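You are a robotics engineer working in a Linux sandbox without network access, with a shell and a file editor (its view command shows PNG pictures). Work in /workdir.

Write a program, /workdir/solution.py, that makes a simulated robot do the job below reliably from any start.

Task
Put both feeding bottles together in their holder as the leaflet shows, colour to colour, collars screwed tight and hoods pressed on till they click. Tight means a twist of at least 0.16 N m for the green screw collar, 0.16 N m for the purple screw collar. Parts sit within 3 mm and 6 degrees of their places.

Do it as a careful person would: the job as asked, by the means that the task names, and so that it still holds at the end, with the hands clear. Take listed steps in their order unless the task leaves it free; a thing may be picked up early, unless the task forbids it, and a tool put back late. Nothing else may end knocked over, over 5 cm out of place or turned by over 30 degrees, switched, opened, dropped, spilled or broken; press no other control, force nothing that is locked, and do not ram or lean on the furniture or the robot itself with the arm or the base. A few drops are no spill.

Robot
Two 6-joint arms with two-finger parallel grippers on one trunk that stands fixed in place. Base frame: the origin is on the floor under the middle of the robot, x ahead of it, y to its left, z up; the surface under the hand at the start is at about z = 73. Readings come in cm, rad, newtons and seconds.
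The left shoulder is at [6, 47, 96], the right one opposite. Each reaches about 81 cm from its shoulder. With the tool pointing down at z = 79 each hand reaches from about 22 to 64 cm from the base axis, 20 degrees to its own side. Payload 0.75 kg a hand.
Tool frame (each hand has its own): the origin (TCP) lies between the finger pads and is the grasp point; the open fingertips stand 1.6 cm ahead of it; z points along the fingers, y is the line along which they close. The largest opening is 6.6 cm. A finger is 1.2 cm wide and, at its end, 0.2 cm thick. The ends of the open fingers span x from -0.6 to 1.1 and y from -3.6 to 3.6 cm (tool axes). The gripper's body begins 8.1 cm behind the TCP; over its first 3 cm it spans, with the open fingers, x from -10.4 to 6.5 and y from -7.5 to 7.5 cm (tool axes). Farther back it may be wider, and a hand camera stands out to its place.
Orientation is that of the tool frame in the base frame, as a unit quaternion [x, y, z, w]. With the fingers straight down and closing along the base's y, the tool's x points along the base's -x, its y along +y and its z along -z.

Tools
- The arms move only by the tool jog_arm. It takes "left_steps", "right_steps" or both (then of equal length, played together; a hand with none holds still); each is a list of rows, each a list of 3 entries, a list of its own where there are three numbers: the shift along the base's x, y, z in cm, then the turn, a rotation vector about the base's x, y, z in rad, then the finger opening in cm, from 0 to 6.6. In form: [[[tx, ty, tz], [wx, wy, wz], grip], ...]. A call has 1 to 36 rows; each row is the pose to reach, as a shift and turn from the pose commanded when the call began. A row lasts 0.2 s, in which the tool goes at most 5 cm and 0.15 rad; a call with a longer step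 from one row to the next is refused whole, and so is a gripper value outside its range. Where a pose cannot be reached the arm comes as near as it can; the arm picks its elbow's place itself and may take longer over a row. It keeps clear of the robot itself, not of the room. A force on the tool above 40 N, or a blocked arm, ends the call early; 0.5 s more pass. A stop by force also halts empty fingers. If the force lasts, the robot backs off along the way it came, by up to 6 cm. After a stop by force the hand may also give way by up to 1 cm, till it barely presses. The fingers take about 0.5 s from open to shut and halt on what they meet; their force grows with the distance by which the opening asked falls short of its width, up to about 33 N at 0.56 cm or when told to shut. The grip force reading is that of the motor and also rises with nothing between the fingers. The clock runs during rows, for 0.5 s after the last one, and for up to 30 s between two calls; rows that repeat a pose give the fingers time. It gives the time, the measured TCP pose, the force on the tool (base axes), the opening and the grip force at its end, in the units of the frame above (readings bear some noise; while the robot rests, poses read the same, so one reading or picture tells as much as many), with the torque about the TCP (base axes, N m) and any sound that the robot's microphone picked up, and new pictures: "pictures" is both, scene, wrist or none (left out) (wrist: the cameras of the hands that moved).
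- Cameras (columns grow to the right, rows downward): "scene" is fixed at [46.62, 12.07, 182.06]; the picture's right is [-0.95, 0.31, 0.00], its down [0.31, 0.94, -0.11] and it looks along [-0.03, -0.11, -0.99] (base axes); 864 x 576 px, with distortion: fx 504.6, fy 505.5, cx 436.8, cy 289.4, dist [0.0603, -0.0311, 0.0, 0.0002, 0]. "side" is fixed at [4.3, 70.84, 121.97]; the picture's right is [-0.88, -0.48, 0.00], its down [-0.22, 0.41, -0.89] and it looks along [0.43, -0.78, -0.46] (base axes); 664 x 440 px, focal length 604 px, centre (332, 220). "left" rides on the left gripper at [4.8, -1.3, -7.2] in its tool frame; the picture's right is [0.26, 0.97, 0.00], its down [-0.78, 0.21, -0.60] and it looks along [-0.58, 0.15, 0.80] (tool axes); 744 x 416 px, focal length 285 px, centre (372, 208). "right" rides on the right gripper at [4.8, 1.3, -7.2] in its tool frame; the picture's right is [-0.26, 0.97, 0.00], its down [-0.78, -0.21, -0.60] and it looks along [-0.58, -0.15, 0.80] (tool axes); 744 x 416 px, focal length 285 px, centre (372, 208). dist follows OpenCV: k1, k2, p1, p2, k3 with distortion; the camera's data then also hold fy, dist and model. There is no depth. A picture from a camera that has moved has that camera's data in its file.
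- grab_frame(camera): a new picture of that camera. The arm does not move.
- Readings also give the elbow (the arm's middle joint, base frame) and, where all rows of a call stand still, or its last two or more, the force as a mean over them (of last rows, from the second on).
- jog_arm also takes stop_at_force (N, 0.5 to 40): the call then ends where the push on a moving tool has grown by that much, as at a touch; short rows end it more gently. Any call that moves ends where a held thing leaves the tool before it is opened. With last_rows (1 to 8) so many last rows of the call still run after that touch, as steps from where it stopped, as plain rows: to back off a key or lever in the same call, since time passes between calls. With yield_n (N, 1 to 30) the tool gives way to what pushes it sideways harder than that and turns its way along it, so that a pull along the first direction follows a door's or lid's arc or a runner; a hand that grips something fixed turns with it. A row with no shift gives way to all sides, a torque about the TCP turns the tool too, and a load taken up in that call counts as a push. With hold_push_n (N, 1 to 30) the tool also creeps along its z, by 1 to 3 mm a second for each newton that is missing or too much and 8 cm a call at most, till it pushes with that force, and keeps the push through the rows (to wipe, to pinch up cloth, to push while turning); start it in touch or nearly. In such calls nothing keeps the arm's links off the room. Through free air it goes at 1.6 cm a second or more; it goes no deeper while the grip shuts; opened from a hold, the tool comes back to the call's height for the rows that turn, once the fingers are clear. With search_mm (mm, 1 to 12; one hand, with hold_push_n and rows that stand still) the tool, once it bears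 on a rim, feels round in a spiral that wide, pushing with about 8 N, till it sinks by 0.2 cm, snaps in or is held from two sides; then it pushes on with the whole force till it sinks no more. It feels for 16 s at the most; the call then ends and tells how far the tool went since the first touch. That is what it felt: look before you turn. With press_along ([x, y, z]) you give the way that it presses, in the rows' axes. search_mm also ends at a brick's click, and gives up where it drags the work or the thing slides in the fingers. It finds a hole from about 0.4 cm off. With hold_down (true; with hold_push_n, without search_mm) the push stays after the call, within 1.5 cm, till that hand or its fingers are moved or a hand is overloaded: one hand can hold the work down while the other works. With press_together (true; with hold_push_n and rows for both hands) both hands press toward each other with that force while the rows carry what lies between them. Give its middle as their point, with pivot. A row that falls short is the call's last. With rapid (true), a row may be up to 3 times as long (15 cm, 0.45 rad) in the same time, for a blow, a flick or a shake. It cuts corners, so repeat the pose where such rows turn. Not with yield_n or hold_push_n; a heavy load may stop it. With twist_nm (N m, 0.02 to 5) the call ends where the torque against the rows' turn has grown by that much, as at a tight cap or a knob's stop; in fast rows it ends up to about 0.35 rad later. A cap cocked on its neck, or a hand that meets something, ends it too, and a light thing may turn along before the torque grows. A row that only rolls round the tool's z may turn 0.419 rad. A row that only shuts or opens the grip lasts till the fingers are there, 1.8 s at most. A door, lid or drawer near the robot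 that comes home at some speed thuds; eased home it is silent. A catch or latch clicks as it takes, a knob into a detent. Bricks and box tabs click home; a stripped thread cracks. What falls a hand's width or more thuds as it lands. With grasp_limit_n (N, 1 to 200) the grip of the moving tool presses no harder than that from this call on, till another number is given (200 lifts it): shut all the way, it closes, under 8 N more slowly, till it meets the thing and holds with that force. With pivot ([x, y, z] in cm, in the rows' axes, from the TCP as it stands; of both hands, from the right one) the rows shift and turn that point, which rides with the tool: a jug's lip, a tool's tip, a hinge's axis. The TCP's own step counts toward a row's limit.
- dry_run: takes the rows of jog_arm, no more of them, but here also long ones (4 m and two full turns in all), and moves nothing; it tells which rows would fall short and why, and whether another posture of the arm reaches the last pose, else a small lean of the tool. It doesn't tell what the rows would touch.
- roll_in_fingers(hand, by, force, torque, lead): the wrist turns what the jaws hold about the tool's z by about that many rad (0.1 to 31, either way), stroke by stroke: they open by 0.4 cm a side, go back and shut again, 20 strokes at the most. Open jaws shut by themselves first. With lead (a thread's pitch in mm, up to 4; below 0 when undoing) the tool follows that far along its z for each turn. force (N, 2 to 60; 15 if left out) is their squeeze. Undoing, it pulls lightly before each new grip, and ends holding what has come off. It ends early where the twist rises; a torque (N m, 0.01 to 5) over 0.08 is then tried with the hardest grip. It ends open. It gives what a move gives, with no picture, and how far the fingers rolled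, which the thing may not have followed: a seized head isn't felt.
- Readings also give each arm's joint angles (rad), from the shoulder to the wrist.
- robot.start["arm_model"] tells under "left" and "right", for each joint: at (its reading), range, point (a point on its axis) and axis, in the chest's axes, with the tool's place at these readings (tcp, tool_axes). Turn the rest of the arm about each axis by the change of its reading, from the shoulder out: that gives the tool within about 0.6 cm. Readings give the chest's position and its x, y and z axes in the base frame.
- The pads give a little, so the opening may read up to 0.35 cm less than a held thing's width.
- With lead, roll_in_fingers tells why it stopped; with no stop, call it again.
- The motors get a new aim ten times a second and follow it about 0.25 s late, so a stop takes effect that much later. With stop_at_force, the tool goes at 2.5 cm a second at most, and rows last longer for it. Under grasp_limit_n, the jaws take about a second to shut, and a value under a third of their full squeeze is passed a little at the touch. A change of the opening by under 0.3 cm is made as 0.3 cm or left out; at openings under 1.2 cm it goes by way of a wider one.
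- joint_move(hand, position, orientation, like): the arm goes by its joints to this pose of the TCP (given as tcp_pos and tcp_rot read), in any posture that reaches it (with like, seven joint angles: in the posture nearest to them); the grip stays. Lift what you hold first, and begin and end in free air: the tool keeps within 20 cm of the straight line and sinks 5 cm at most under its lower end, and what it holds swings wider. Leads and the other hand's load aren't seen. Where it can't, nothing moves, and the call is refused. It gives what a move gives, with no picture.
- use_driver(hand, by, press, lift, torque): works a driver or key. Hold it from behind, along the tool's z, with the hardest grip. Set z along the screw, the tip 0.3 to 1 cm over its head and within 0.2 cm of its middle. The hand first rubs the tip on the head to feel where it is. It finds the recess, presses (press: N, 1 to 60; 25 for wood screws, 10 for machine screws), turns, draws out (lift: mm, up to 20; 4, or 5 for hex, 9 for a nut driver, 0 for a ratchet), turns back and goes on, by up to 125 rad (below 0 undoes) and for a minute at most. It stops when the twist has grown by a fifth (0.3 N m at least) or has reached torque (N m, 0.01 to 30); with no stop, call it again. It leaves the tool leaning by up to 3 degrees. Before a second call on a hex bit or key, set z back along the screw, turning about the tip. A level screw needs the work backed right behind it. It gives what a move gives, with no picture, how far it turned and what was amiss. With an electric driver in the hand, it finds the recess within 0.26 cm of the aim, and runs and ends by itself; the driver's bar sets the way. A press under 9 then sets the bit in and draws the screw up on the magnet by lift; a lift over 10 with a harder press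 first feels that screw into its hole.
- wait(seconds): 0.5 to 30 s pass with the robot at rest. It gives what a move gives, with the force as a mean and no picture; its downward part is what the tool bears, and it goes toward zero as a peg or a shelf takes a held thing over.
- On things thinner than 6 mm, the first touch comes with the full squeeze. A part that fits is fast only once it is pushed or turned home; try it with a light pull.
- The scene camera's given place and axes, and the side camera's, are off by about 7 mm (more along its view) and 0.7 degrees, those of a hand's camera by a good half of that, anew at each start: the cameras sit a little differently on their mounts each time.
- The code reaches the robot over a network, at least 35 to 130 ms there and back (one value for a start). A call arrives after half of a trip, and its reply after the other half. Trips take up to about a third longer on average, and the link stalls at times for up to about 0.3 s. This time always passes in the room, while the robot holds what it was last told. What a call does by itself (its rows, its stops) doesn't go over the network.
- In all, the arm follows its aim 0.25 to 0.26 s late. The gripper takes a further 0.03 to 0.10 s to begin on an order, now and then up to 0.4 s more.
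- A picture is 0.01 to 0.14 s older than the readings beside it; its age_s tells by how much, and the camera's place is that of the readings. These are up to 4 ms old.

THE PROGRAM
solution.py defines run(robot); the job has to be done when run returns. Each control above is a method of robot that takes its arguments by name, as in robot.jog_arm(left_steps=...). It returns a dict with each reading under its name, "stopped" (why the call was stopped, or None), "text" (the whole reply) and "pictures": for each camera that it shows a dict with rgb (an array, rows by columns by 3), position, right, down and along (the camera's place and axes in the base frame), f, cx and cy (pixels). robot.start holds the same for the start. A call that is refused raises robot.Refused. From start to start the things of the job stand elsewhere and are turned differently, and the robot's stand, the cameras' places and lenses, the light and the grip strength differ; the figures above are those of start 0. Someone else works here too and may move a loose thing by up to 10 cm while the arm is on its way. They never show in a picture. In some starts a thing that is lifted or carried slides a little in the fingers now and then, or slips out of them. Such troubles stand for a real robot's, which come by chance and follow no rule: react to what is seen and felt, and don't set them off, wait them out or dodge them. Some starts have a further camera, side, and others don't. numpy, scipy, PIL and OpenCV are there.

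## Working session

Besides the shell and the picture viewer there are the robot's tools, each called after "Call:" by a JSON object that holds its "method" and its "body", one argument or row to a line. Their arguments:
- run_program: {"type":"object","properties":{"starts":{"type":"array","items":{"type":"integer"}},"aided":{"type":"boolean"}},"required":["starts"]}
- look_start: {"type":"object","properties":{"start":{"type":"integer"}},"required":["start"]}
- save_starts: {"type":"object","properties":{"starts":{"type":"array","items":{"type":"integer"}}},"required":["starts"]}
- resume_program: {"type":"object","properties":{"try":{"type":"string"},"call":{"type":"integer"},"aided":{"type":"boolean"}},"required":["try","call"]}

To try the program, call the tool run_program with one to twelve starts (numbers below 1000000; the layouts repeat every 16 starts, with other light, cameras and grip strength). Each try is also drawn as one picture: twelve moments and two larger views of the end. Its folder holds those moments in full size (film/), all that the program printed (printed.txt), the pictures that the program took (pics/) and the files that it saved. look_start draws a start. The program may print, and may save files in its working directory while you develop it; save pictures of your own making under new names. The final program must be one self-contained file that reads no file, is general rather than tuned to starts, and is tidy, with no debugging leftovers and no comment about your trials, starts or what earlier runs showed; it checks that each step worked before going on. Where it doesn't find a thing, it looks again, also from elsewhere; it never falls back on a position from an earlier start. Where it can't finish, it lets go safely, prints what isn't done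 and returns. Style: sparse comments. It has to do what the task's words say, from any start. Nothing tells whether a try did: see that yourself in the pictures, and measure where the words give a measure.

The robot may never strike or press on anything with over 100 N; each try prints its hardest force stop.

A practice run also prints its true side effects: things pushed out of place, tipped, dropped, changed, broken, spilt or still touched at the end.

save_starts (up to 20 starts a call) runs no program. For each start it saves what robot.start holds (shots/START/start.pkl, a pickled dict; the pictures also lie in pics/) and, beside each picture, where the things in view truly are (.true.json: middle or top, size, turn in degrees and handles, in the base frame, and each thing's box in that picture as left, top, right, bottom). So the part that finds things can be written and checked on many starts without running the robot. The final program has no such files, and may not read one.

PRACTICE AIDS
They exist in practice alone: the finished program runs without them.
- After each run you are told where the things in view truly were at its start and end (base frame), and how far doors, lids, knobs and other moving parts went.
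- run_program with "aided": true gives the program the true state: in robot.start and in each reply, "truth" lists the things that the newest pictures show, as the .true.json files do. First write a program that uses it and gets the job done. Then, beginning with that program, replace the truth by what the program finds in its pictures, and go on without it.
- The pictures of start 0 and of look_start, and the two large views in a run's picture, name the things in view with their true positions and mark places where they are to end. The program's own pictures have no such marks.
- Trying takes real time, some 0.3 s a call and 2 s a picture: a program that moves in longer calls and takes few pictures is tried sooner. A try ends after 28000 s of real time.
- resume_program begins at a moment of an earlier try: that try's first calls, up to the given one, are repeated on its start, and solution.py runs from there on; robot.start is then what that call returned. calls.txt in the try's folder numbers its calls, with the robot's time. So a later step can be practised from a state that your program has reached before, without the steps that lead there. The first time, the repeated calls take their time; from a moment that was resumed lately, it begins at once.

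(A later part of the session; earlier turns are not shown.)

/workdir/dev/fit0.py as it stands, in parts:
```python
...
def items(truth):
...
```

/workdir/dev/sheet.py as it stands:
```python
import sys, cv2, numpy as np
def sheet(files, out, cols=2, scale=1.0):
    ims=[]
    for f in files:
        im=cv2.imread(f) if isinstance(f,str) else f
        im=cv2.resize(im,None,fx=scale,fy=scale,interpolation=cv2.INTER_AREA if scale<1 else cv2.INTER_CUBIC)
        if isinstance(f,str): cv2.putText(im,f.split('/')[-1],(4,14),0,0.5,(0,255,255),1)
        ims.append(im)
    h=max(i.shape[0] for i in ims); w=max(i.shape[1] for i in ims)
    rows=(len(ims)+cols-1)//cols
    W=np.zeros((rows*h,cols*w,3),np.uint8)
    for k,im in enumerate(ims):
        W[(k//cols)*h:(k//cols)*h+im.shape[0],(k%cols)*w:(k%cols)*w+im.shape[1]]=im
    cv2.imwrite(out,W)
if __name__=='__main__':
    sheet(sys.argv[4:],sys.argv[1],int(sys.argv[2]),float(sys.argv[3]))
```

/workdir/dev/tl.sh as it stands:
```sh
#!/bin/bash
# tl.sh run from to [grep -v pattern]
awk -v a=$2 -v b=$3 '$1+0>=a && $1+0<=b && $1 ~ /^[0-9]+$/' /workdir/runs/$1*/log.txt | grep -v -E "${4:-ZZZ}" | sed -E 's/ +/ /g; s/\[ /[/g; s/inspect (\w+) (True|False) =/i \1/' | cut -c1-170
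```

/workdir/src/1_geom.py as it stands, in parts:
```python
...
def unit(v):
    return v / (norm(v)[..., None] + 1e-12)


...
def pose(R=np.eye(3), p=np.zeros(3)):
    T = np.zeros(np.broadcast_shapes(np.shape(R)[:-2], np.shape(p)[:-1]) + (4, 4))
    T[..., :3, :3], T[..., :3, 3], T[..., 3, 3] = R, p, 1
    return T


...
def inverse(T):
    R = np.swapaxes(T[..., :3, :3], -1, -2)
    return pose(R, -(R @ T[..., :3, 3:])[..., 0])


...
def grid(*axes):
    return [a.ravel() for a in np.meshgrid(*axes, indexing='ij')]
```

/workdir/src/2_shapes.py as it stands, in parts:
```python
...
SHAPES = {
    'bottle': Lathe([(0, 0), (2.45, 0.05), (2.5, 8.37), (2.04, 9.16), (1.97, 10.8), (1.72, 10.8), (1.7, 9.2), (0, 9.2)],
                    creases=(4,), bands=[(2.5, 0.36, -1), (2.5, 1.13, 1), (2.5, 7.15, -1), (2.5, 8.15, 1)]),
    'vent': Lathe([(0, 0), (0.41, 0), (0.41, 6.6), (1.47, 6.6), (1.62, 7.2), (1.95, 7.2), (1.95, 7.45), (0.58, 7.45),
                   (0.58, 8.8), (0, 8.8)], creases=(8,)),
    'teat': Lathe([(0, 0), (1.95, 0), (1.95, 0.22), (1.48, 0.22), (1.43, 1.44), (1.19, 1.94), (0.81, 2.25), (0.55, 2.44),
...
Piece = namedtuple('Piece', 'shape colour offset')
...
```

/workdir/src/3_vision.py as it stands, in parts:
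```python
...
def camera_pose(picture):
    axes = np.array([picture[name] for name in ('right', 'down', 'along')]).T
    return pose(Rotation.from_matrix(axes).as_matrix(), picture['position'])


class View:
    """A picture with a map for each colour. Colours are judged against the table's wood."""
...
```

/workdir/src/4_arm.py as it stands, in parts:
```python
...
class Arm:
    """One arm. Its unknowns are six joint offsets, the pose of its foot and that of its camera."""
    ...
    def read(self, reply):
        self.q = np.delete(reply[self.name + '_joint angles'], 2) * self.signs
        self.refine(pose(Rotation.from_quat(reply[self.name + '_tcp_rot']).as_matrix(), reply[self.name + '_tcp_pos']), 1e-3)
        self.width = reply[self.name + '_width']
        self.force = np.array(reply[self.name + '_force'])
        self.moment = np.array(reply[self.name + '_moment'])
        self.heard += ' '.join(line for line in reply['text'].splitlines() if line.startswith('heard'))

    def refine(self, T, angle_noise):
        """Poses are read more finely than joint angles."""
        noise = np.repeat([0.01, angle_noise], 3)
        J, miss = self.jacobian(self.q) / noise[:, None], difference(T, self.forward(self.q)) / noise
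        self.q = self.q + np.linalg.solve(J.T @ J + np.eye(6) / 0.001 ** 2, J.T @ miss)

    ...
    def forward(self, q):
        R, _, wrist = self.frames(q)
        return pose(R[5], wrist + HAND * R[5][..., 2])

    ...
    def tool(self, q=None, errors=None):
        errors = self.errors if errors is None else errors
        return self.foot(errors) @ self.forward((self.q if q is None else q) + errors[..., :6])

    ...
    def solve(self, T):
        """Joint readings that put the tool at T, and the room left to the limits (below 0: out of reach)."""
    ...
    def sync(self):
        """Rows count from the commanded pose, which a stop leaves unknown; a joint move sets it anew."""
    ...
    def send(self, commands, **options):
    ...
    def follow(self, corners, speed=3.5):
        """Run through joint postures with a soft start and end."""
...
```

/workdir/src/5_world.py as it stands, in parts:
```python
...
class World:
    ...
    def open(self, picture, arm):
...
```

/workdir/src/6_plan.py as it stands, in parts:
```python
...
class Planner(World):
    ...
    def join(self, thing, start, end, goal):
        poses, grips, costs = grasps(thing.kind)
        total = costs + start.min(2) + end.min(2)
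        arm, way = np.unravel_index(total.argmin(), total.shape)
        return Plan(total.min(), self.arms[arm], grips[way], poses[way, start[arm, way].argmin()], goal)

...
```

```bash
cd /workdir
dev/tl.sh 020_start0 318 345 'pic|plan|travel|TROUBLE' | head -40; dev/tl.sh 020_start9 150 400 | grep -E "TROUBLE|STOPPED|ADOPT|misfit|> fit" | uniq | cut -c1-110 | head -40
```

```text
319 settle L = miss [-0.99 0.19 0.79 -0.08 0.08 -0.25] F-1
320 move L = miss [-0.9 -0.96 1.11 -0.25 -0.18 -0.3 ] F1
321 i atea True 0.71/0.84 tw[-0.05 -0.52 -0.26] at [38.68 2.42 84.96] tilt 0.2 true [38.9, 2.3, 87.2] 0 err [-2.23 1.12 -2.44]
324 settle L 0.10 = miss [-0.09 0.81 -0.18 0.07 0.12 0.23] F-1
325 move L = miss [0.94 0.73 1.34 0.01 -0.21 0.16] F1
325 settle L 0.13 = miss [0.94 0.73 1.34 0.01 -0.21 0.16] F1
326 jaws L 2.70 3 = w3.35 at [38.76 2.5 87.02] F[-1.8 2.6 -0.7] M[-0.06 0. 0.02] q5 -0.07
326 > recover 
327 jaws L 6.60 = w6.55 at [38.86 2.37 87. ] F[1.2 -2.2 0.8] M[-0.01 0. -0.01] q5 -0.07
328 move L = miss [1.41 0.73 1.47 -0.3 -0.1 0.07] F-2
328 > fit_part teat green
332 ADOPT atea mark 0.61 [0.15 0.11 -0.07 -0.03 0.02 -0.1 ]
332 i atea True 0.62/0.80 tw[-0.13 0.06 0.13] at [38.83 2.52 84.89] tilt 0.1 true [39.0, 2.4, 87.2] 0 err [-1.7 1.2 -3.13]
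334 i atea True 0.75/0.69 tw[0.35 -0.32 -0.82] at [38.85 2.5 84.84] tilt 0.1 true [39.0, 2.4, 87.2] 0 err [-1.5 1.01 -3.57]
334 settle L = miss [0.81 0.82 -0.37 0.17 -0.13 -0.07] F0
335 move L = miss [-0. 0.3 0.22 -0.34 -0.05 -0.04] F2
336 i atea True 0.68/0.86 tw[-0.62 0.36 1.32] at [38.8 2.54 84.95] tilt 0.2 true [39.0, 2.4, 87.2] 0 err [-1.99 1.32 -2.51]
337 settle L 0.10 = miss [-0.6 0.52 -0.6 -0.3 0.04 -0.57] F-0
338 move L = miss [1.66 -0.25 0.54 -0.05 -0.18 0.25] F-0
339 settle L 0.13 = miss [-0.72 -0.35 0.25 -0.02 0.46 -0.19] F0
340 jaws L 2.70 3 = w2.69 at [38.8 2.31 87.26] F[-1. 2. 0.2] M[-0.01 -0.03 0.03] q5 -0.06
341 STOPPED stopped in row 1 (left hand): the held thing left the tool; the commanded pose is now the measured one
341 Traceback (most recent call last):
341 END cpu 53.149350911000006 robot time 514.6
164 misfit gbot = (0.27 2.21 0.01) 
165 TROUBLE the green bottle does not go into its place
166 > fit_part bottle green
189 misfit gbot = (0.15 2.00 0.00) 
208 misfit gbot = (0.13 2.02 0.01) 
232 misfit gbot = (0.23 1.24 0.02) 
259 misfit gbot = (0.12 -0.07 0.01) 
264 misfit gbot = (0.10 -0.07 0.01) 
264 > fit_part bottle purple
303 misfit pbot = (0.11 0.03 0.01) 
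308 misfit pbot = (0.05 -0.02 0.01) 
308 > fit_part vent green
341 misfit bven = (0.12 -0.02 0.01) 
346 misfit bven = (0.07 -0.08 0.04) 
346 > fit_part vent purple
375 misfit bven = (0.15 -0.09 0.03) 
380 misfit bven = (0.05 -0.10 0.04) 
380 > fit_part teat green
393 STOPPED stopped in row 4 (left hand): the held thing left the tool; the commanded pose is now the measured
393 TROUBLE the left arm stopped: stopped in row 4 (left hand): the held thing left the tool; the commanded po
396 > fit_part teat green
```

```bash
cd /workdir && dev/tl.sh 020_start9 166 233 'pic|plan|travel|TROUBLE|whol' | cut -c1-130 | head -36; dev/tl.sh 020_start0 250 264 'pic|plan|travel|TROUBLE|move' | cut -c1-150; python3 - <<'E'
import cv2, glob, numpy as np
fs = [f for f in sorted(glob.glob('runs/020_start0/v*.jpg')) if 238 < int(f[-7:-4]) < 265]; print(fs)
E
```

```text
166 move L = miss [0.4 -0.08 0.27 0.06 -0.06 0.11] F-3
166 > fit_part bottle green
168 i gbot True 0.36/0.95 tw[0.13 -0.02 -0.16] at [27.91 -6.23 78.79] tilt 0.3 true [27.9, -6.3, 84.3] 0 err [0.14 0.95 -1.12]
170 i gbot True 0.39/0.92 tw[-0.12 -0. 0.1 ] at [34.43 3.15 78.3 ] tilt 0.1 true [34.4, 3.1, 83.8] 0 err [0.28 0.59 -0.99]
175 settle L 0.05 = miss [0.57 1.23 -2.04 -0.63 0.68 0.18] F-2
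176 move L = miss [-1.13 -0.44 3.2 -0.16 0.08 -0.04] F1
177 i gbot True 0.41/0.93 tw[-0.03 0.03 -0.01] at [33.96 2.8 77.24] tilt 0.3 true [34.0, 2.8, 82.7] 0 err [-0.26 0.28 -0.56]
185 settle L 0.05 = miss [0.09 -0.1 0.22 0.02 -0.48 0.35] F-1
186 move L = miss [-0.29 -0.29 0.16 0.16 -0.22 0.03] F0
187 move L = miss [0.1 -1.56 2.37 -0.11 -0.23 0.11] F1
188 move L = miss [1. -1.17 6.31 -0.17 -0.15 0.2 ] F10
189 i gbot True 0.36/0.93 tw[-0.06 0.05 0.18] at [34.13 2.79 76.1 ] tilt 0.2 true [34.1, 2.7, 81.6] 0 err [0.53 0.92 -0.96]
189 misfit gbot = (0.15 2.00 0.00) 
190 move L = miss [0.71 -1.37 0.6 -0.2 0.05 -0.04] F-2
191 i gbot True 0.41/0.93 tw[0.02 0.21 -0.08] at [34.2 2.6 78.66] tilt 0.3 true [34.2, 2.5, 84.1] 0 err [0.27 1.11 -0.36]
194 settle L 0.05 = miss [0.84 -1.41 0.53 0.69 0.7 0.2 ] F0
195 move L = miss [1.02 -3.33 2.47 -0.24 -0.4 -0.14] F1
196 i gbot True 0.40/0.93 tw[0.14 0.03 0.09] at [34.21 2.54 77.15] tilt 0.3 true [34.2, 2.5, 82.6] 0 err [-0.12 0.55 -0.53]
204 settle L 0.05 = miss [-0.11 0.04 1.07 0.3 -0.42 -0.04] F-1
205 move L = miss [-2.2 -0.38 2.52 -0.09 0. -0.1 ] F1
206 move L = miss [-1.89 -1.3 3.35 -0.43 -0.04 -0.18] F1
207 move L = miss [0.07 -0.71 6.83 -0.54 -0.38 -0.04] F4
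208 i gbot True 0.37/0.94 tw[-0.09 -0.09 -0.01] at [34.11 2.75 76.13] tilt 0.6 true [34.1, 2.7, 81.6] 1 err [-0.08 1.05 -0.72]
208 misfit gbot = (0.13 2.02 0.01) 
209 move L = miss [-0.69 2.48 -1.91 0.04 0.03 0.09] F-2
210 i gbot True 0.39/0.92 tw[-0.05 0.03 -0.04] at [34. 2.99 78.4 ] tilt 0.4 true [34.0, 2.9, 83.9] 1 err [-0.1 1.31 -0.96]
217 settle L 0.05 = miss [-0.13 0.34 -0. -0.35 -0.02 0.07] F0
218 move L = miss [1.05 -0.43 0.82 -0.37 -0.24 0.17] F1
219 i gbot True 0.40/0.93 tw[-0.01 -0.03 0.13] at [34.17 2.81 76.99] tilt 0.5 true [34.2, 2.8, 82.5] 1 err [-0.4 0.49 -1.05]
227 settle L 0.05 = miss [0.12 0.03 0.64 -0.1 -0.12 -0.17] F-2
228 move L = miss [0.45 -0.43 2.91 -0.38 -0.4 0.2 ] F1
229 move L = miss [0.52 -1.05 2.7 -0.35 -0.31 0.02] F2
230 move L = miss [0.7 -1.21 2.19 -0.63 -0.58 -0.01] F1
231 move L = miss [1.09 -1.66 4.3 -0.53 -0.45 -0.15] F1
232 i gbot True 0.36/0.93 tw[-0.38 0.3 -0.01] at [34.07 2.77 75.35] tilt 1.1 true [34.1, 2.7, 80.8] 2 err [0.55 0.25 -0.52]
232 misfit gbot = (0.23 1.24 0.02) 
254 settle L 0.05 = miss [0.08 -0.14 0.32 -0.13 0.1 -0.38] F-1
259 i gbot True 0.47/0.43 tw[0.2 0.17 0.45] at [38.72 2.53 74.1 ] tilt 0.1 true [39.0, 2.4, 79.5] 0 err [-2.89 1.26 -0. ]
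259 i atea False 0.13/1.00 tw[0.92 -0.69 0.12] at [38.94 2.44 85.44] tilt 0.6 true [39.2, 3.5, 87.8] 31 err [-2.78 -10.44 -3.64]
259 misfit atea = (0.24 0.24 0.01) 
259 < lower L gbot = True 
259 > let_go L
260 jaws L 5.00 = w5.03 at [38.73 3.02 87.9 ] F[0.4 0.5 1.2] M[0.05 -0.01 0.04] q5 0.92
261 > seated L atea green 0.00
262 i gbot True 0.52/0.42 tw[-0.09 0.39 0.75] at [38.72 2.53 74.1 ] tilt 0.1 true [39.0, 2.4, 79.5] 0 err [-2.91 1.27 -0.01]
262 i atea True 0.67/0.72 tw[-1.9 -2.05 -5.35] at [38.73 2.34 84.97] tilt 1.1 true [39.0, 2.3, 87.2] 0 err [-2.67 0.02 -2.32]
264 i gbot True 0.50/0.48 tw[-0.07 0.49 1.14] at [38.72 2.53 74.1 ] tilt 0.1 true [39.0, 2.4, 79.5] 0 err [-2.94 1.27 -0. ]
264 i atea True 0.64/0.72 tw[-0.06 -0.76 -1.1 ] at [38.73 2.32 84.91] tilt 1.6 true [39.0, 2.3, 87.2] 0 err [-2.71 -0.38 -2.89]
264 misfit atea = (0.27 -0.29 0.03) 
264 < seated L atea green 0.00 = False 
264 > recover 
264 > fit_part teat green
['runs/020_start0/v239.jpg', 'runs/020_start0/v241.jpg', 'runs/020_start0/v243.jpg', 'runs/020_start0/v247.jpg', 'runs/020_start0/v259.jpg', 'runs/020_start0/v262.jpg', 'runs/020_start0/v264.jpg']
```

```bash
cd /workdir && cat > dev/crop.py <<'E'
import sys, cv2, numpy as np
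out, cols, box, scale, *fs = sys.argv[1:]; x0, y0, x1, y1 = map(int, box.split(',')); cols = int(cols); ims = []
for f in fs:
    im = cv2.resize(cv2.imread(f)[y0:y1, x0:x1], None, fx=float(scale), fy=float(scale), interpolation=cv2.INTER_AREA)
    cv2.putText(im, f.split('/')[1][4:] + ' ' + f[-7:-4], (2, 14), 0, .5, (0, 255, 255), 1); ims.append(im)
ims += [ims[0] * 0] * (-len(ims) % cols)
cv2.imwrite(out, np.vstack([np.hstack(ims[i:i + cols]) for i in range(0, len(ims), cols)]))
E
python3 dev/crop.py /tmp/a.jpg 3 480,0,1000,520 1 runs/020_start0/v{241,243,247,259,262,264}.jpg;  dev/tl.sh 020_start0 238 259 'pic|plan|travel|TROUBLE|gbot' | cut -c1-150
```

```text
238 move L = miss [0.08 -0.3 -2.13 -0.06 0.1 -0. ] F-2
239 i atea True 0.49/1.00 tw[-0.49 -1.95 -1.98] at [55.92 20.01 76.42] tilt 1.5 true [56.2, 20.0, 78.6] 0 err [-2.66 -0.38 -1.81]
241 i atea True 0.50/1.00 tw[0.13 -1.27 -1.32] at [44.8 8.47 88.67] tilt 1.9 true [45.0, 8.5, 91.0] 2 err [-2.11 -0.92 -3.29]
243 ADOPT atea mark 0.60 [0.04 -0.29 -0.25 2.48 -0.09 -0.03]
243 i atea True 0.57/1.00 tw[-0.01 0.21 0.16] at [38.81 2.23 88.59] tilt 2.4 true [39.0, 2.6, 91.2] 4 err [-1.99 -4.59 -6.1 ]
245 settle L 0.05 = miss [-0.02 -0.15 0.02 -0.01 0.19 0.04] F-1
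246 move L = miss [0.1 0.04 1.72 -0.13 -0.03 -0.16] F2
247 i atea True 0.57/1.00 tw[-0.04 0.13 0.13] at [38.75 2.55 87.16] tilt 0.1 true [39.0, 3.1, 89.7] 6 err [-2.43 -5.43 -5.39]
254 settle L 0.05 = miss [0.08 -0.14 0.32 -0.13 0.1 -0.38] F-1
255 move L = miss [0.96 0.54 -0.89 0.04 -0.1 -0.16] F0
256 move L = miss [0.88 0.09 0.82 -0.06 0.11 0.34] F1
257 move L = miss [0.98 -0.2 1.68 -0.26 -0.2 0.32] F3
258 move L = miss [1.47 -0.8 3.64 -0.42 -0.32 0.35] F4
259 i atea False 0.13/1.00 tw[0.92 -0.69 0.12] at [38.94 2.44 85.44] tilt 0.6 true [39.2, 3.5, 87.8] 31 err [-2.78 -10.44 -3.64]
259 misfit atea = (0.24 0.24 0.01) 
259 > let_go L
```

View /tmp/a.jpg

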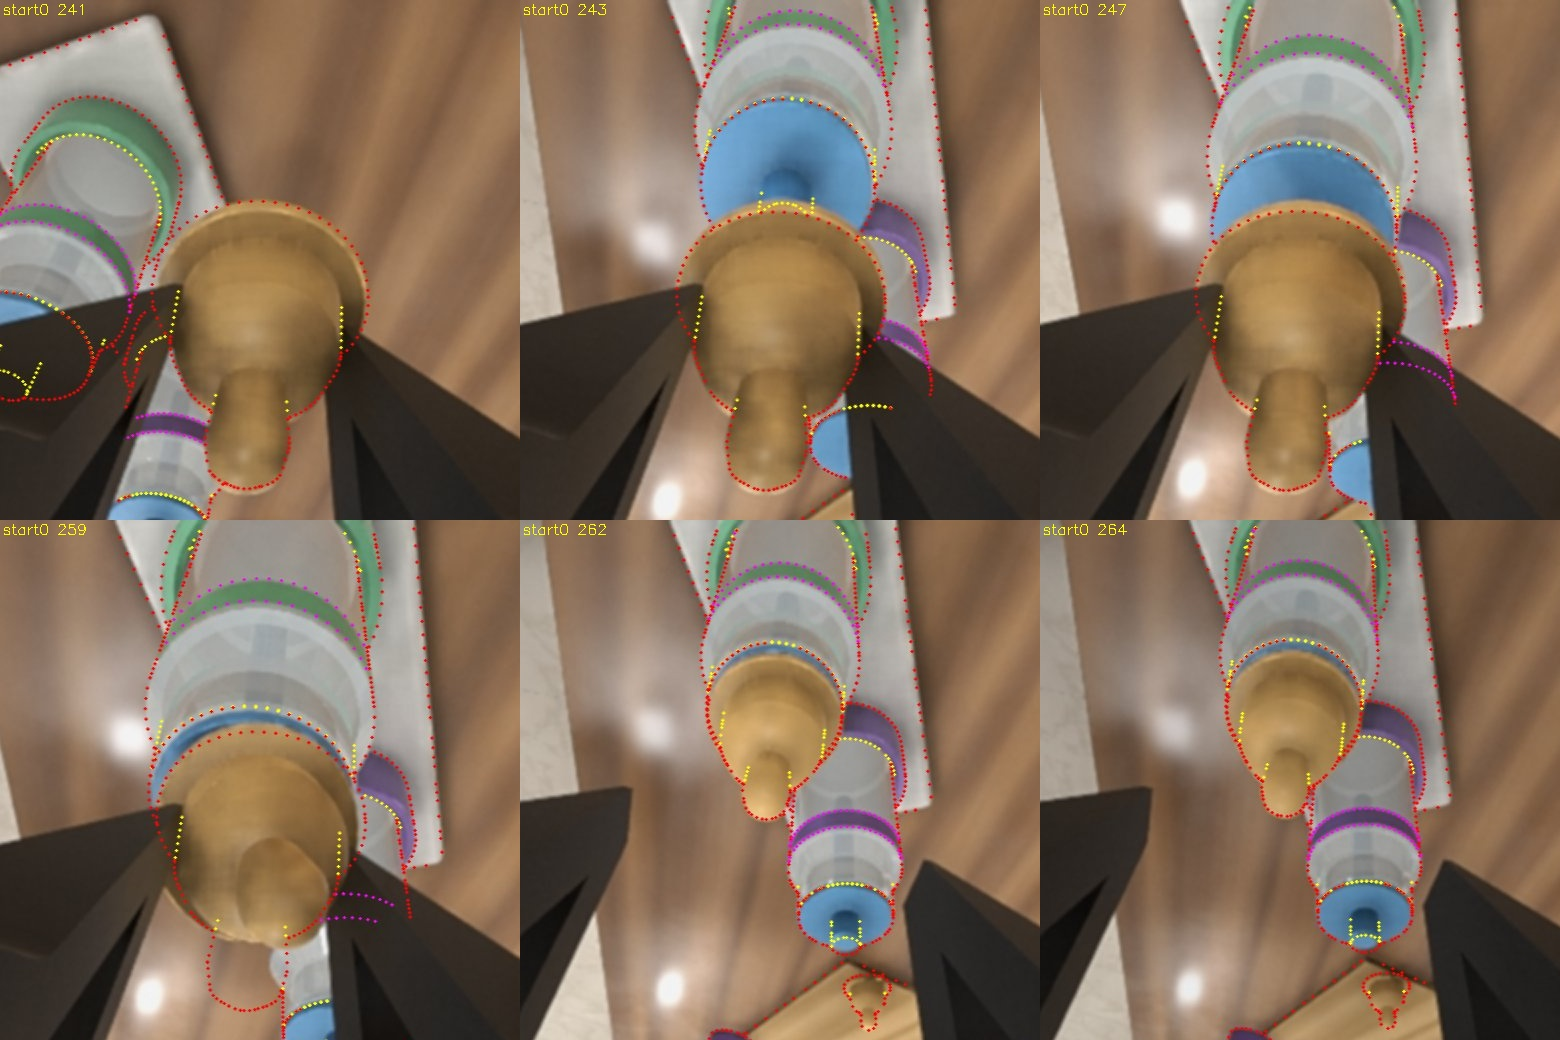

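```bash
cd /workdir && cat dev/util.py | head -20; cat > dev/replay.py <<'E'
import glob, pickle, json, sys
exec(''.join(open(f).read() for f in sorted(glob.glob('/workdir/src/[0-9]*.py'))))
np.set_printoptions(precision=2, suppress=True, linewidth=200)
class Stub:
    start = pickle.load(open('/workdir/shots/0/start.pkl', 'rb'))
_cache = {}
def snaps(run):
    if run not in _cache:
        _cache.clear(); _cache[run] = pickle.load(open(glob.glob(f'/workdir/runs/{run}*/snaps.pkl')[0] if '_' not in run else f'/workdir/runs/{run}/snaps.pkl', 'rb'))
    return _cache[run]
def load(run, n, cls=None):
    s = n if isinstance(n, dict) else next(s for s in snaps(run) if s['n'] == n)
    w = (cls or Job)(Stub); by = {t.slot.start: t for t in w.things}; w.things = []
    for slot, T, pieces in s['things']:
        t = by[slot]; t.T = T; t.pieces = [Piece(SHAPES[k], c, o) for k, c, o in pieces]; w.things.append(t)
    for a, d in zip(w.arms, s['arms']):
        a.q = a.anchor = a.command = d['q']; a.errors, a.mount, a.width = d['errors'], d['mount'], d['width']; a.opening = a.width; a.held = by.get(d['held'])
        if a.held: a.grip = GRIPS[a.held.kind][0]
    names = {None: None, 'left': w.arms[0], 'right': w.arms[1]}
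    w.P, w.scene_errors, w.table = s['P'].copy(), s['scene'], s['table']; w.balances = {names[k]: list(v) for k, v in s['balances'].items()}
    w.mounted = [by[k] for k in s.get('mounted', [])]
    pic = {**s['picture'], 'rgb': cv2.imdecode(s['picture']['rgb'], 1)}; arm = names[s['arm']]
    v = View(pic, w.balances[arm], False); v.arm, v.given = arm, v.T; w.aim(v); w.truth = s['truth']; w.pic = pic
    if arm: arm.view = v
    return w, v
def overlay(v, outlines, k=2):
    im = cv2.resize(np.clip(v.image[..., ::-1] * 150, 0, 255).astype(np.uint8), None, fx=k, fy=k, interpolation=cv2.INTER_CUBIC)
    for o in outlines:
        for a, r in zip(o.pixels, o.roles): cv2.circle(im, tuple(np.round(((a + .5) * k - .5) * 8).astype(int)), 8, [(0, 0, 255), (0, 255, 255), (255, 0, 255)][int(r)], -1, cv2.LINE_AA, 3)
    return im
E
cat > /tmp/sq.py <<'E'
exec(open('/workdir/dev/replay.py').read())
print([s['n'] for s in snaps('020_start15') if 210 < s['n'] < 230])
n = [s['n'] for s in snaps('020_start15') if s['n'] <= 227][-1]
w, v = load('020_start15', n); arm = w.arms[0]; teat = min([t for t in w.things if t.kind == 'teat'], key=lambda t: -t.T[1, 3])
base = teat.T.copy(); widths = [2.76, 2.8, 2.58, 2.56, 2.52, 2.58, 2.3, 2.64, 2.7, 2.4, 2.32, 2.68, 2.62]
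for f, width in zip(sorted(glob.glob('/workdir/runs/021_start15/pics/*left.png')), widths):
    pic = json.load(open(f[:-3] + 'json')); pic = {**w.pic, **{k: pic[k] for k in ('position', 'right', 'down', 'along')}, 'rgb': cv2.imread(f)[..., ::-1].copy()}
    arm.q = arm.solve(arm.tool())[0]
    for _ in range(3): arm.refine(camera_pose(pic) @ inverse(arm.mount), 2e-4)
    v = w.open(pic, arm); ax, ay = (base[:3, :3].T @ arm.tool()[:3, :2]).T; ax = unit(np.cross(ay, Z)); res = []
    for sy, sx in zip(*grid(np.arange(.84, 1.011, .015), np.arange(.98, 1.081, .02))):
        teat.pieces = [teat.pieces[0]._replace(offset=pose(np.eye(3) + (sy - 1) * np.outer(ay, ay) + (sx - 1) * np.outer(ax, ax)))]
        fit = v.fit(teat, base, np.diag([.25, .25, .005, .003, .003, .003]) ** 2, []); res.append((fit.score, sy, sx))
    res = np.array(sorted(res)[::-1]); print(width, round(width / 2.9, 3), res[0].round(3), res[:4].mean(0).round(3).tolist())
E
python3 /tmp/sq.py
```

```text
import sys,pickle,glob,types,time
import numpy as np, cv2
np.set_printoptions(precision=2,suppress=True,linewidth=200)
sys.path.insert(0,'/workdir/dev')
from sheet import sheet
for f in sorted(glob.glob('/workdir/src/[0-9]*.py')): exec(compile(open(f).read(),f,'exec'))
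def draw(v,things,z=2,box=None):
    im=np.clip(v.image[...,::-1]*150,0,255).astype(np.uint8); im=cv2.resize(im,None,fx=z,fy=z,interpolation=cv2.INTER_CUBIC)
    things=[t for t in things if t.T is not None]
    for t in things:
        o=v.outline(t,t.T,[x for x in things if x is not t])
        for a,k in zip(o.pixels,o.roles): cv2.circle(im,tuple(np.round(((a+.5)*z-.5)*8).astype(int)),7,[(0,0,255),(0,255,255),(255,0,255)][int(k)],-1,cv2.LINE_AA,3)
    if box is not None:
        u=(v.project(box[0])*z); h=int(box[1]*v.scale(box[0])*z); im=cv2.getRectSubPix(im,(2*h,2*h),tuple(u)); im=cv2.resize(im,(box[2],box[2]),interpolation=cv2.INTER_AREA)
    return im
def alltruth(L):
    seen={}
    for cam,st,r in L:
        for t in r.get('truth',[]): seen[(t['name'],tuple(t['centre']))]=t
    return list(seen.values())
[211, 214, 216, 218, 220, 223]
2.76 0.952 [0.58 0.96 0.98] [0.538, 0.953, 0.99]
2.8 0.966 [0.54 0.96 0.98] [0.503, 0.96, 0.985]
2.58 0.89 [0.58 0.9  0.98] [0.524, 0.893, 0.99]
2.56 0.883 [0.61 0.89 1.  ] [0.558, 0.885, 0.985]
2.52 0.869 [0.61 0.89 0.98] [0.583, 0.878, 0.99]
2.58 0.89 [0.6  0.89 1.  ] [0.586, 0.893, 0.99]
2.3 0.793 [0.55 0.84 0.98] [0.486, 0.844, 0.995]
2.64 0.91 [0.6  0.92 1.  ] [0.586, 0.911, 1.0]
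2.7 0.931 [0.62 0.93 1.  ] [0.579, 0.93, 0.985]
2.4 0.828 [0.65 0.85 1.  ] [0.614, 0.855, 0.99]
2.32 0.8 [0.56 0.84 1.  ] [0.499, 0.844, 0.995]
2.68 0.924 [0.65 0.93 1.  ] [0.624, 0.926, 1.0]
2.62 0.903 [0.66 0.92 0.98] [0.621, 0.911, 1.0]
```

```bash
cd /workdir && cat src/1_geom.py src/2_shapes.py src/3_vision.py src/4_arm.py > solution.py && cat >> solution.py <<'E'
import pickle
def run(robot):
    arm = Arm(robot, 'right'); arm.sync(); rng = np.random.default_rng(0); log = []
    arm.follow([arm.q, np.array([0.85, 0.62, 1.1, -0.05, 1.3, -0.3])])
    for style in range(2):
      for k in range(60):
        j = k // 12; d = np.zeros(6); d[j] = (1 if k % 12 < 6 else -1) * [4, 8, 6, 5, 5, 5][j] * 1e-3
        q0 = arm.q; c = arm.command + d; T = arm.forward(c)
        if style == 0:
            r = robot.joint_move(hand='right', position=T[:3, 3].tolist(), orientation=Rotation.from_matrix(T[:3, :3]).as_quat().tolist(), like=np.insert(c, 2, 0).tolist()); arm.read(r); arm.command = c
        else:
            arm.send(list(np.linspace(arm.command, c, 9)[1:]))
        log.append((d, arm.command, q0, arm.q))
    pickle.dump(log, open('log.pkl', 'wb')); print(r['text'][:300])
E
```

```text
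(no output)
```

Call:
{"method": "run_program", "body": {
  "starts": [15],
  "aided": true
}}

```text
start 15: the program ran to its end; ended at 195 s after 122 calls; force stops 0; side effects: none; picture: runs/024_start15/film.png
truly, at the start (base frame, cm): twin bottle holder middle [40.2, -1.8, 74.8], turned -76.0 degrees; green banded bottle middle [54.1, 41.5, 79.2], turned -13.0 degrees; blue vent tube middle [54.5, 26.0, 78.2], turned -90.0 degrees; amber teat middle [46.5, 30.9, 75.8], turned 109.0 degrees; purple banded bottle middle [50.9, -27.3, 79.2], turned -72.0 degrees; blue vent tube middle [53.2, -19.7, 78.2], turned -171.0 degrees; amber teat middle [44.3, -19.9, 75.8], turned -21.0 degrees; green screw collar middle [34.7, 28.3, 74.3], turned -62.0 degrees; green teat hood middle [35.7, 44.7, 75.1], turned 138.0 degrees; purple screw collar middle [34.1, -23.1, 74.3], turned 110.0 degrees; purple teat hood middle [63.8, -26.8, 75.1], turned 78.0 degrees; green bottle board middle [48.5, 32.0, 74.9], turned -90.0 degrees
truly, at the end (base frame, cm): twin bottle holder middle [40.2, -1.8, 74.8], turned -76.0 degrees; green banded bottle middle [54.1, 41.5, 79.2], turned -13.0 degrees; blue vent tube middle [54.5, 26.0, 78.2], turned -90.0 degrees; amber teat middle [46.5, 30.9, 75.8], turned 109.0 degrees; purple banded bottle middle [50.9, -27.3, 79.2], turned -72.0 degrees; blue vent tube middle [53.2, -19.7, 78.2], turned -171.0 degrees; amber teat middle [44.3, -19.9, 75.8], turned -21.0 degrees; green screw collar middle [34.7, 28.3, 74.3], turned -62.0 degrees; green teat hood middle [35.7, 44.7, 75.1], turned 138.0 degrees; purple screw collar middle [34.1, -23.1, 74.3], turned 110.0 degrees; purple teat hood middle [63.8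, -26.8, 75.1], turned 78.0 degrees; purple bottle board middle [49.5, -26.0, 74.9], turned -90.0 degrees; feeding bottle leaflet middle [80.7, 5.8, 86.3], turned -99.0 degrees; green bottle board middle [48.5, 32.0, 74.9], turned -90.0 degrees
time: 59.6
left_tcp_pos: [27.67, 8.61, 105.9]
left_tcp_rot: [0.002, 1.0, 0.008, -0.004]
left_force: [0.4, -0.1, 0.2]
left_moment: [0.0, -0.01, 0.03]
left_width: 6.6
left_grip_force: 0.0
left_joint angles: [1.058, 0.302, 0.0, 1.169, 0.0, 1.689, 1.054]
left_elbow: [13.2, 34.31, 122.91]
right_tcp_pos:
```

```bash
cd /workdir && python3 - <<'E'
import pickle, numpy as np
r = lambda v: ' '.join(f'{x*1e3:2.0f}' if abs(x)>7e-4 else ' .' for x in v[:5])
L = pickle.load(open('runs/024_start15/log.pkl','rb'))
for (d,c,q0,q1),(d2,c2,p0,p1) in zip(L[:60], L[60:]):
    j = abs(d).argmax(); print(j, '+' if d.sum()>0 else '-', '|', r(q1-q0), f'|{(c-q1)[j]*1e3:4.0f} ||', r(p1-p0), f'|{(c2-p1)[j]*1e3:4.0f}')
E
sed -n '5,7p' runs/024_start15/calls.txt
```

```text
0 + |  .  . -2  .  . |   4 ||  .  .  .  .  . |   3
0 + |  3  . -1 -1  . |   5 ||  2  .  .  .  . |   5
0 + |  5  . -1  .  . |   3 ||  2  .  .  5 -2 |   7
0 + |  .  4 -8  1  6 |   7 ||  5  .  . -2  1 |   6
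0 + |  6  .  .  . -1 |   5 ||  3  . -2  .  5 |   7
0 + |  2  .  . -1 -6 |   7 ||  4  . -2  2  . |   6
0 - |  1  .  .  1  . |   2 ||  .  .  . -1 -2 |   2
0 - |  .  .  .  .  . |  -2 ||  .  .  . -1  2 |  -2
0 - |  .  .  .  1  . |  -6 ||  .  .  . -2 -4 |  -6
0 - | -4  .  .  1  . |  -5 || -3  .  .  .  1 |  -7
0 - | -4  .  .  1  . |  -5 || -3  .  . -1 -1 |  -8
0 - | -4  .  .  .  . |  -5 || -3 -1  1 -2  . |  -9
1 + | -1  .  .  2 -6 |  -7 || -3  .  .  1 -3 | -15
1 + |  .  9  .  .  4 |  -8 ||  .  1  .  .  3 |  -8
1 + |  .  5  .  . -2 |  -5 ||  .  8  2  1 -4 |  -8
1 + |  . 11  . -6  . |  -8 || -1  8  .  .  2 |  -9
1 + |  .  6  .  1  . |  -6 ||  . 10 -1  . -1 | -10
1 + |  . 11  .  4  1 |  -9 ||  .  3  1  .  . |  -6
1 - |  .  .  . -2  8 | -18 ||  .  1  .  .  4 | -15
1 - |  .  .  .  4 -4 | -25 ||  .  .  1 -2  1 | -23
1 - |  .  .  .  . -1 | -33 ||  .  . -1  4 -3 | -31
1 - |  . -4  . -4  . | -38 ||  . -1 -3 -4  5 | -38
1 - |  . -11  1 -1 -3 | -34 ||  . -10  .  . -3 | -36
1 - |  . -10  .  . -4 | -32 ||  . -8  1  .  1 | -36
2 + |  .  .  2  2  4 |  -5 ||  . -4  4  . -7 |  -5
2 + |  .  .  3 -2  . |  -2 ||  . -1  4  .  2 |  -3
2 + |  .  .  4  2  5 |   0 ||  .  .  9  3 -1 |  -6
2 + |  .  .  8  . -5 |  -2 ||  . -1  8 -1 -1 |  -8
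2 + |  .  . 10  . -2 |  -6 ||  . -1  8  .  2 |  -9
2 + |  . -1  4  2  8 |  -4 ||  . -1  3 -2 -2 |  -7
2 - |  .  .  .  . -3 | -10 ||  .  . -1  1  7 | -12
2 - |  .  . -3  .  3 | -13 ||  . -1 -5  6 -4 | -13
2 - |  .  . -1  1 -7 | -18 ||  .  . -6 -4 -3 | -13
2 - |  .  . -9  .  7 | -16 ||  . -1  .  .  2 | -19
2 - | -1  . -5  . -3 | -17 ||  .  . -13  .  6 | -12
2 - |  .  . -9  2  5 | -14 ||  .  . -8  .  . | -10
3 + |  .  . -1  .  1 |   4 ||  .  . -2  . -1 |   7
3 + |  .  .  .  7 -5 |   3 ||  .  . -3 14  . |  -2
3 + |  .  . -2  9  2 |  -1 ||  .  .  .  . -4 |   2
3 + |  .  .  .  .  . |   4 ||  .  .  .  3 -1 |   4
3 + |  . -1  1 10 -2 |  -1 ||  .  .  5  4 -7 |   5
3 + |  .  .  .  .  . |   4 ||  .  .  .  8  7 |   2
3 - |  .  .  .  .  . |  -1 ||  .  .  .  .  . |  -3
3 - |  .  .  . -5  2 |  -1 ||  . -1  . -4 -3 |  -3
3 - |  .  .  .  1  . |  -6 ||  .  .  . -1  . |  -7
3 - |  .  .  . -5  1 |  -6 ||  .  .  . -13  . |   0
3 - |  .  . -1 -5  2 |  -6 ||  .  .  .  .  . |  -4
3 - |  .  .  . -5  . |  -5 ||  .  .  . -13  . |   4
4 + |  .  .  .  .  . |  -1 ||  .  .  .  2  9 |  -2
4 + |  .  .  .  .  5 |  -1 ||  .  .  .  1  . |   3
4 + |  .  .  .  . -2 |   7 ||  .  .  .  .  8 |  -0
4 + |  .  .  . -7  8 |   4 ||  .  .  .  2  4 |   0
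4 + |  .  .  .  . 12 |  -4 ||  .  .  .  .  1 |   4
4 + |  .  .  .  .  . |   1 || -1  .  .  2  9 |   0
4 - |  .  .  .  .  . |  -4 ||  .  . -1  .  2 |  -6
4 - |  .  .  . -1 -6 |  -3 ||  .  . -2  1 -14 |   2
4 - |  .  .  .  . -5 |  -3 ||  .  .  2  . -2 |  -0
4 - |  .  . -1  .  . |  -8 ||  .  . -2  .  4 | -10
4 - |  .  .  .  . -6 |  -6 ||  .  .  2  . -15 |  -0
4 - |  .  .  . -1 -7 |  -4 ||  .  .  .  .  2 |  -8
5 10.2 s joint_move
6 11.1 s joint_move
7 11.9 s joint_move
```

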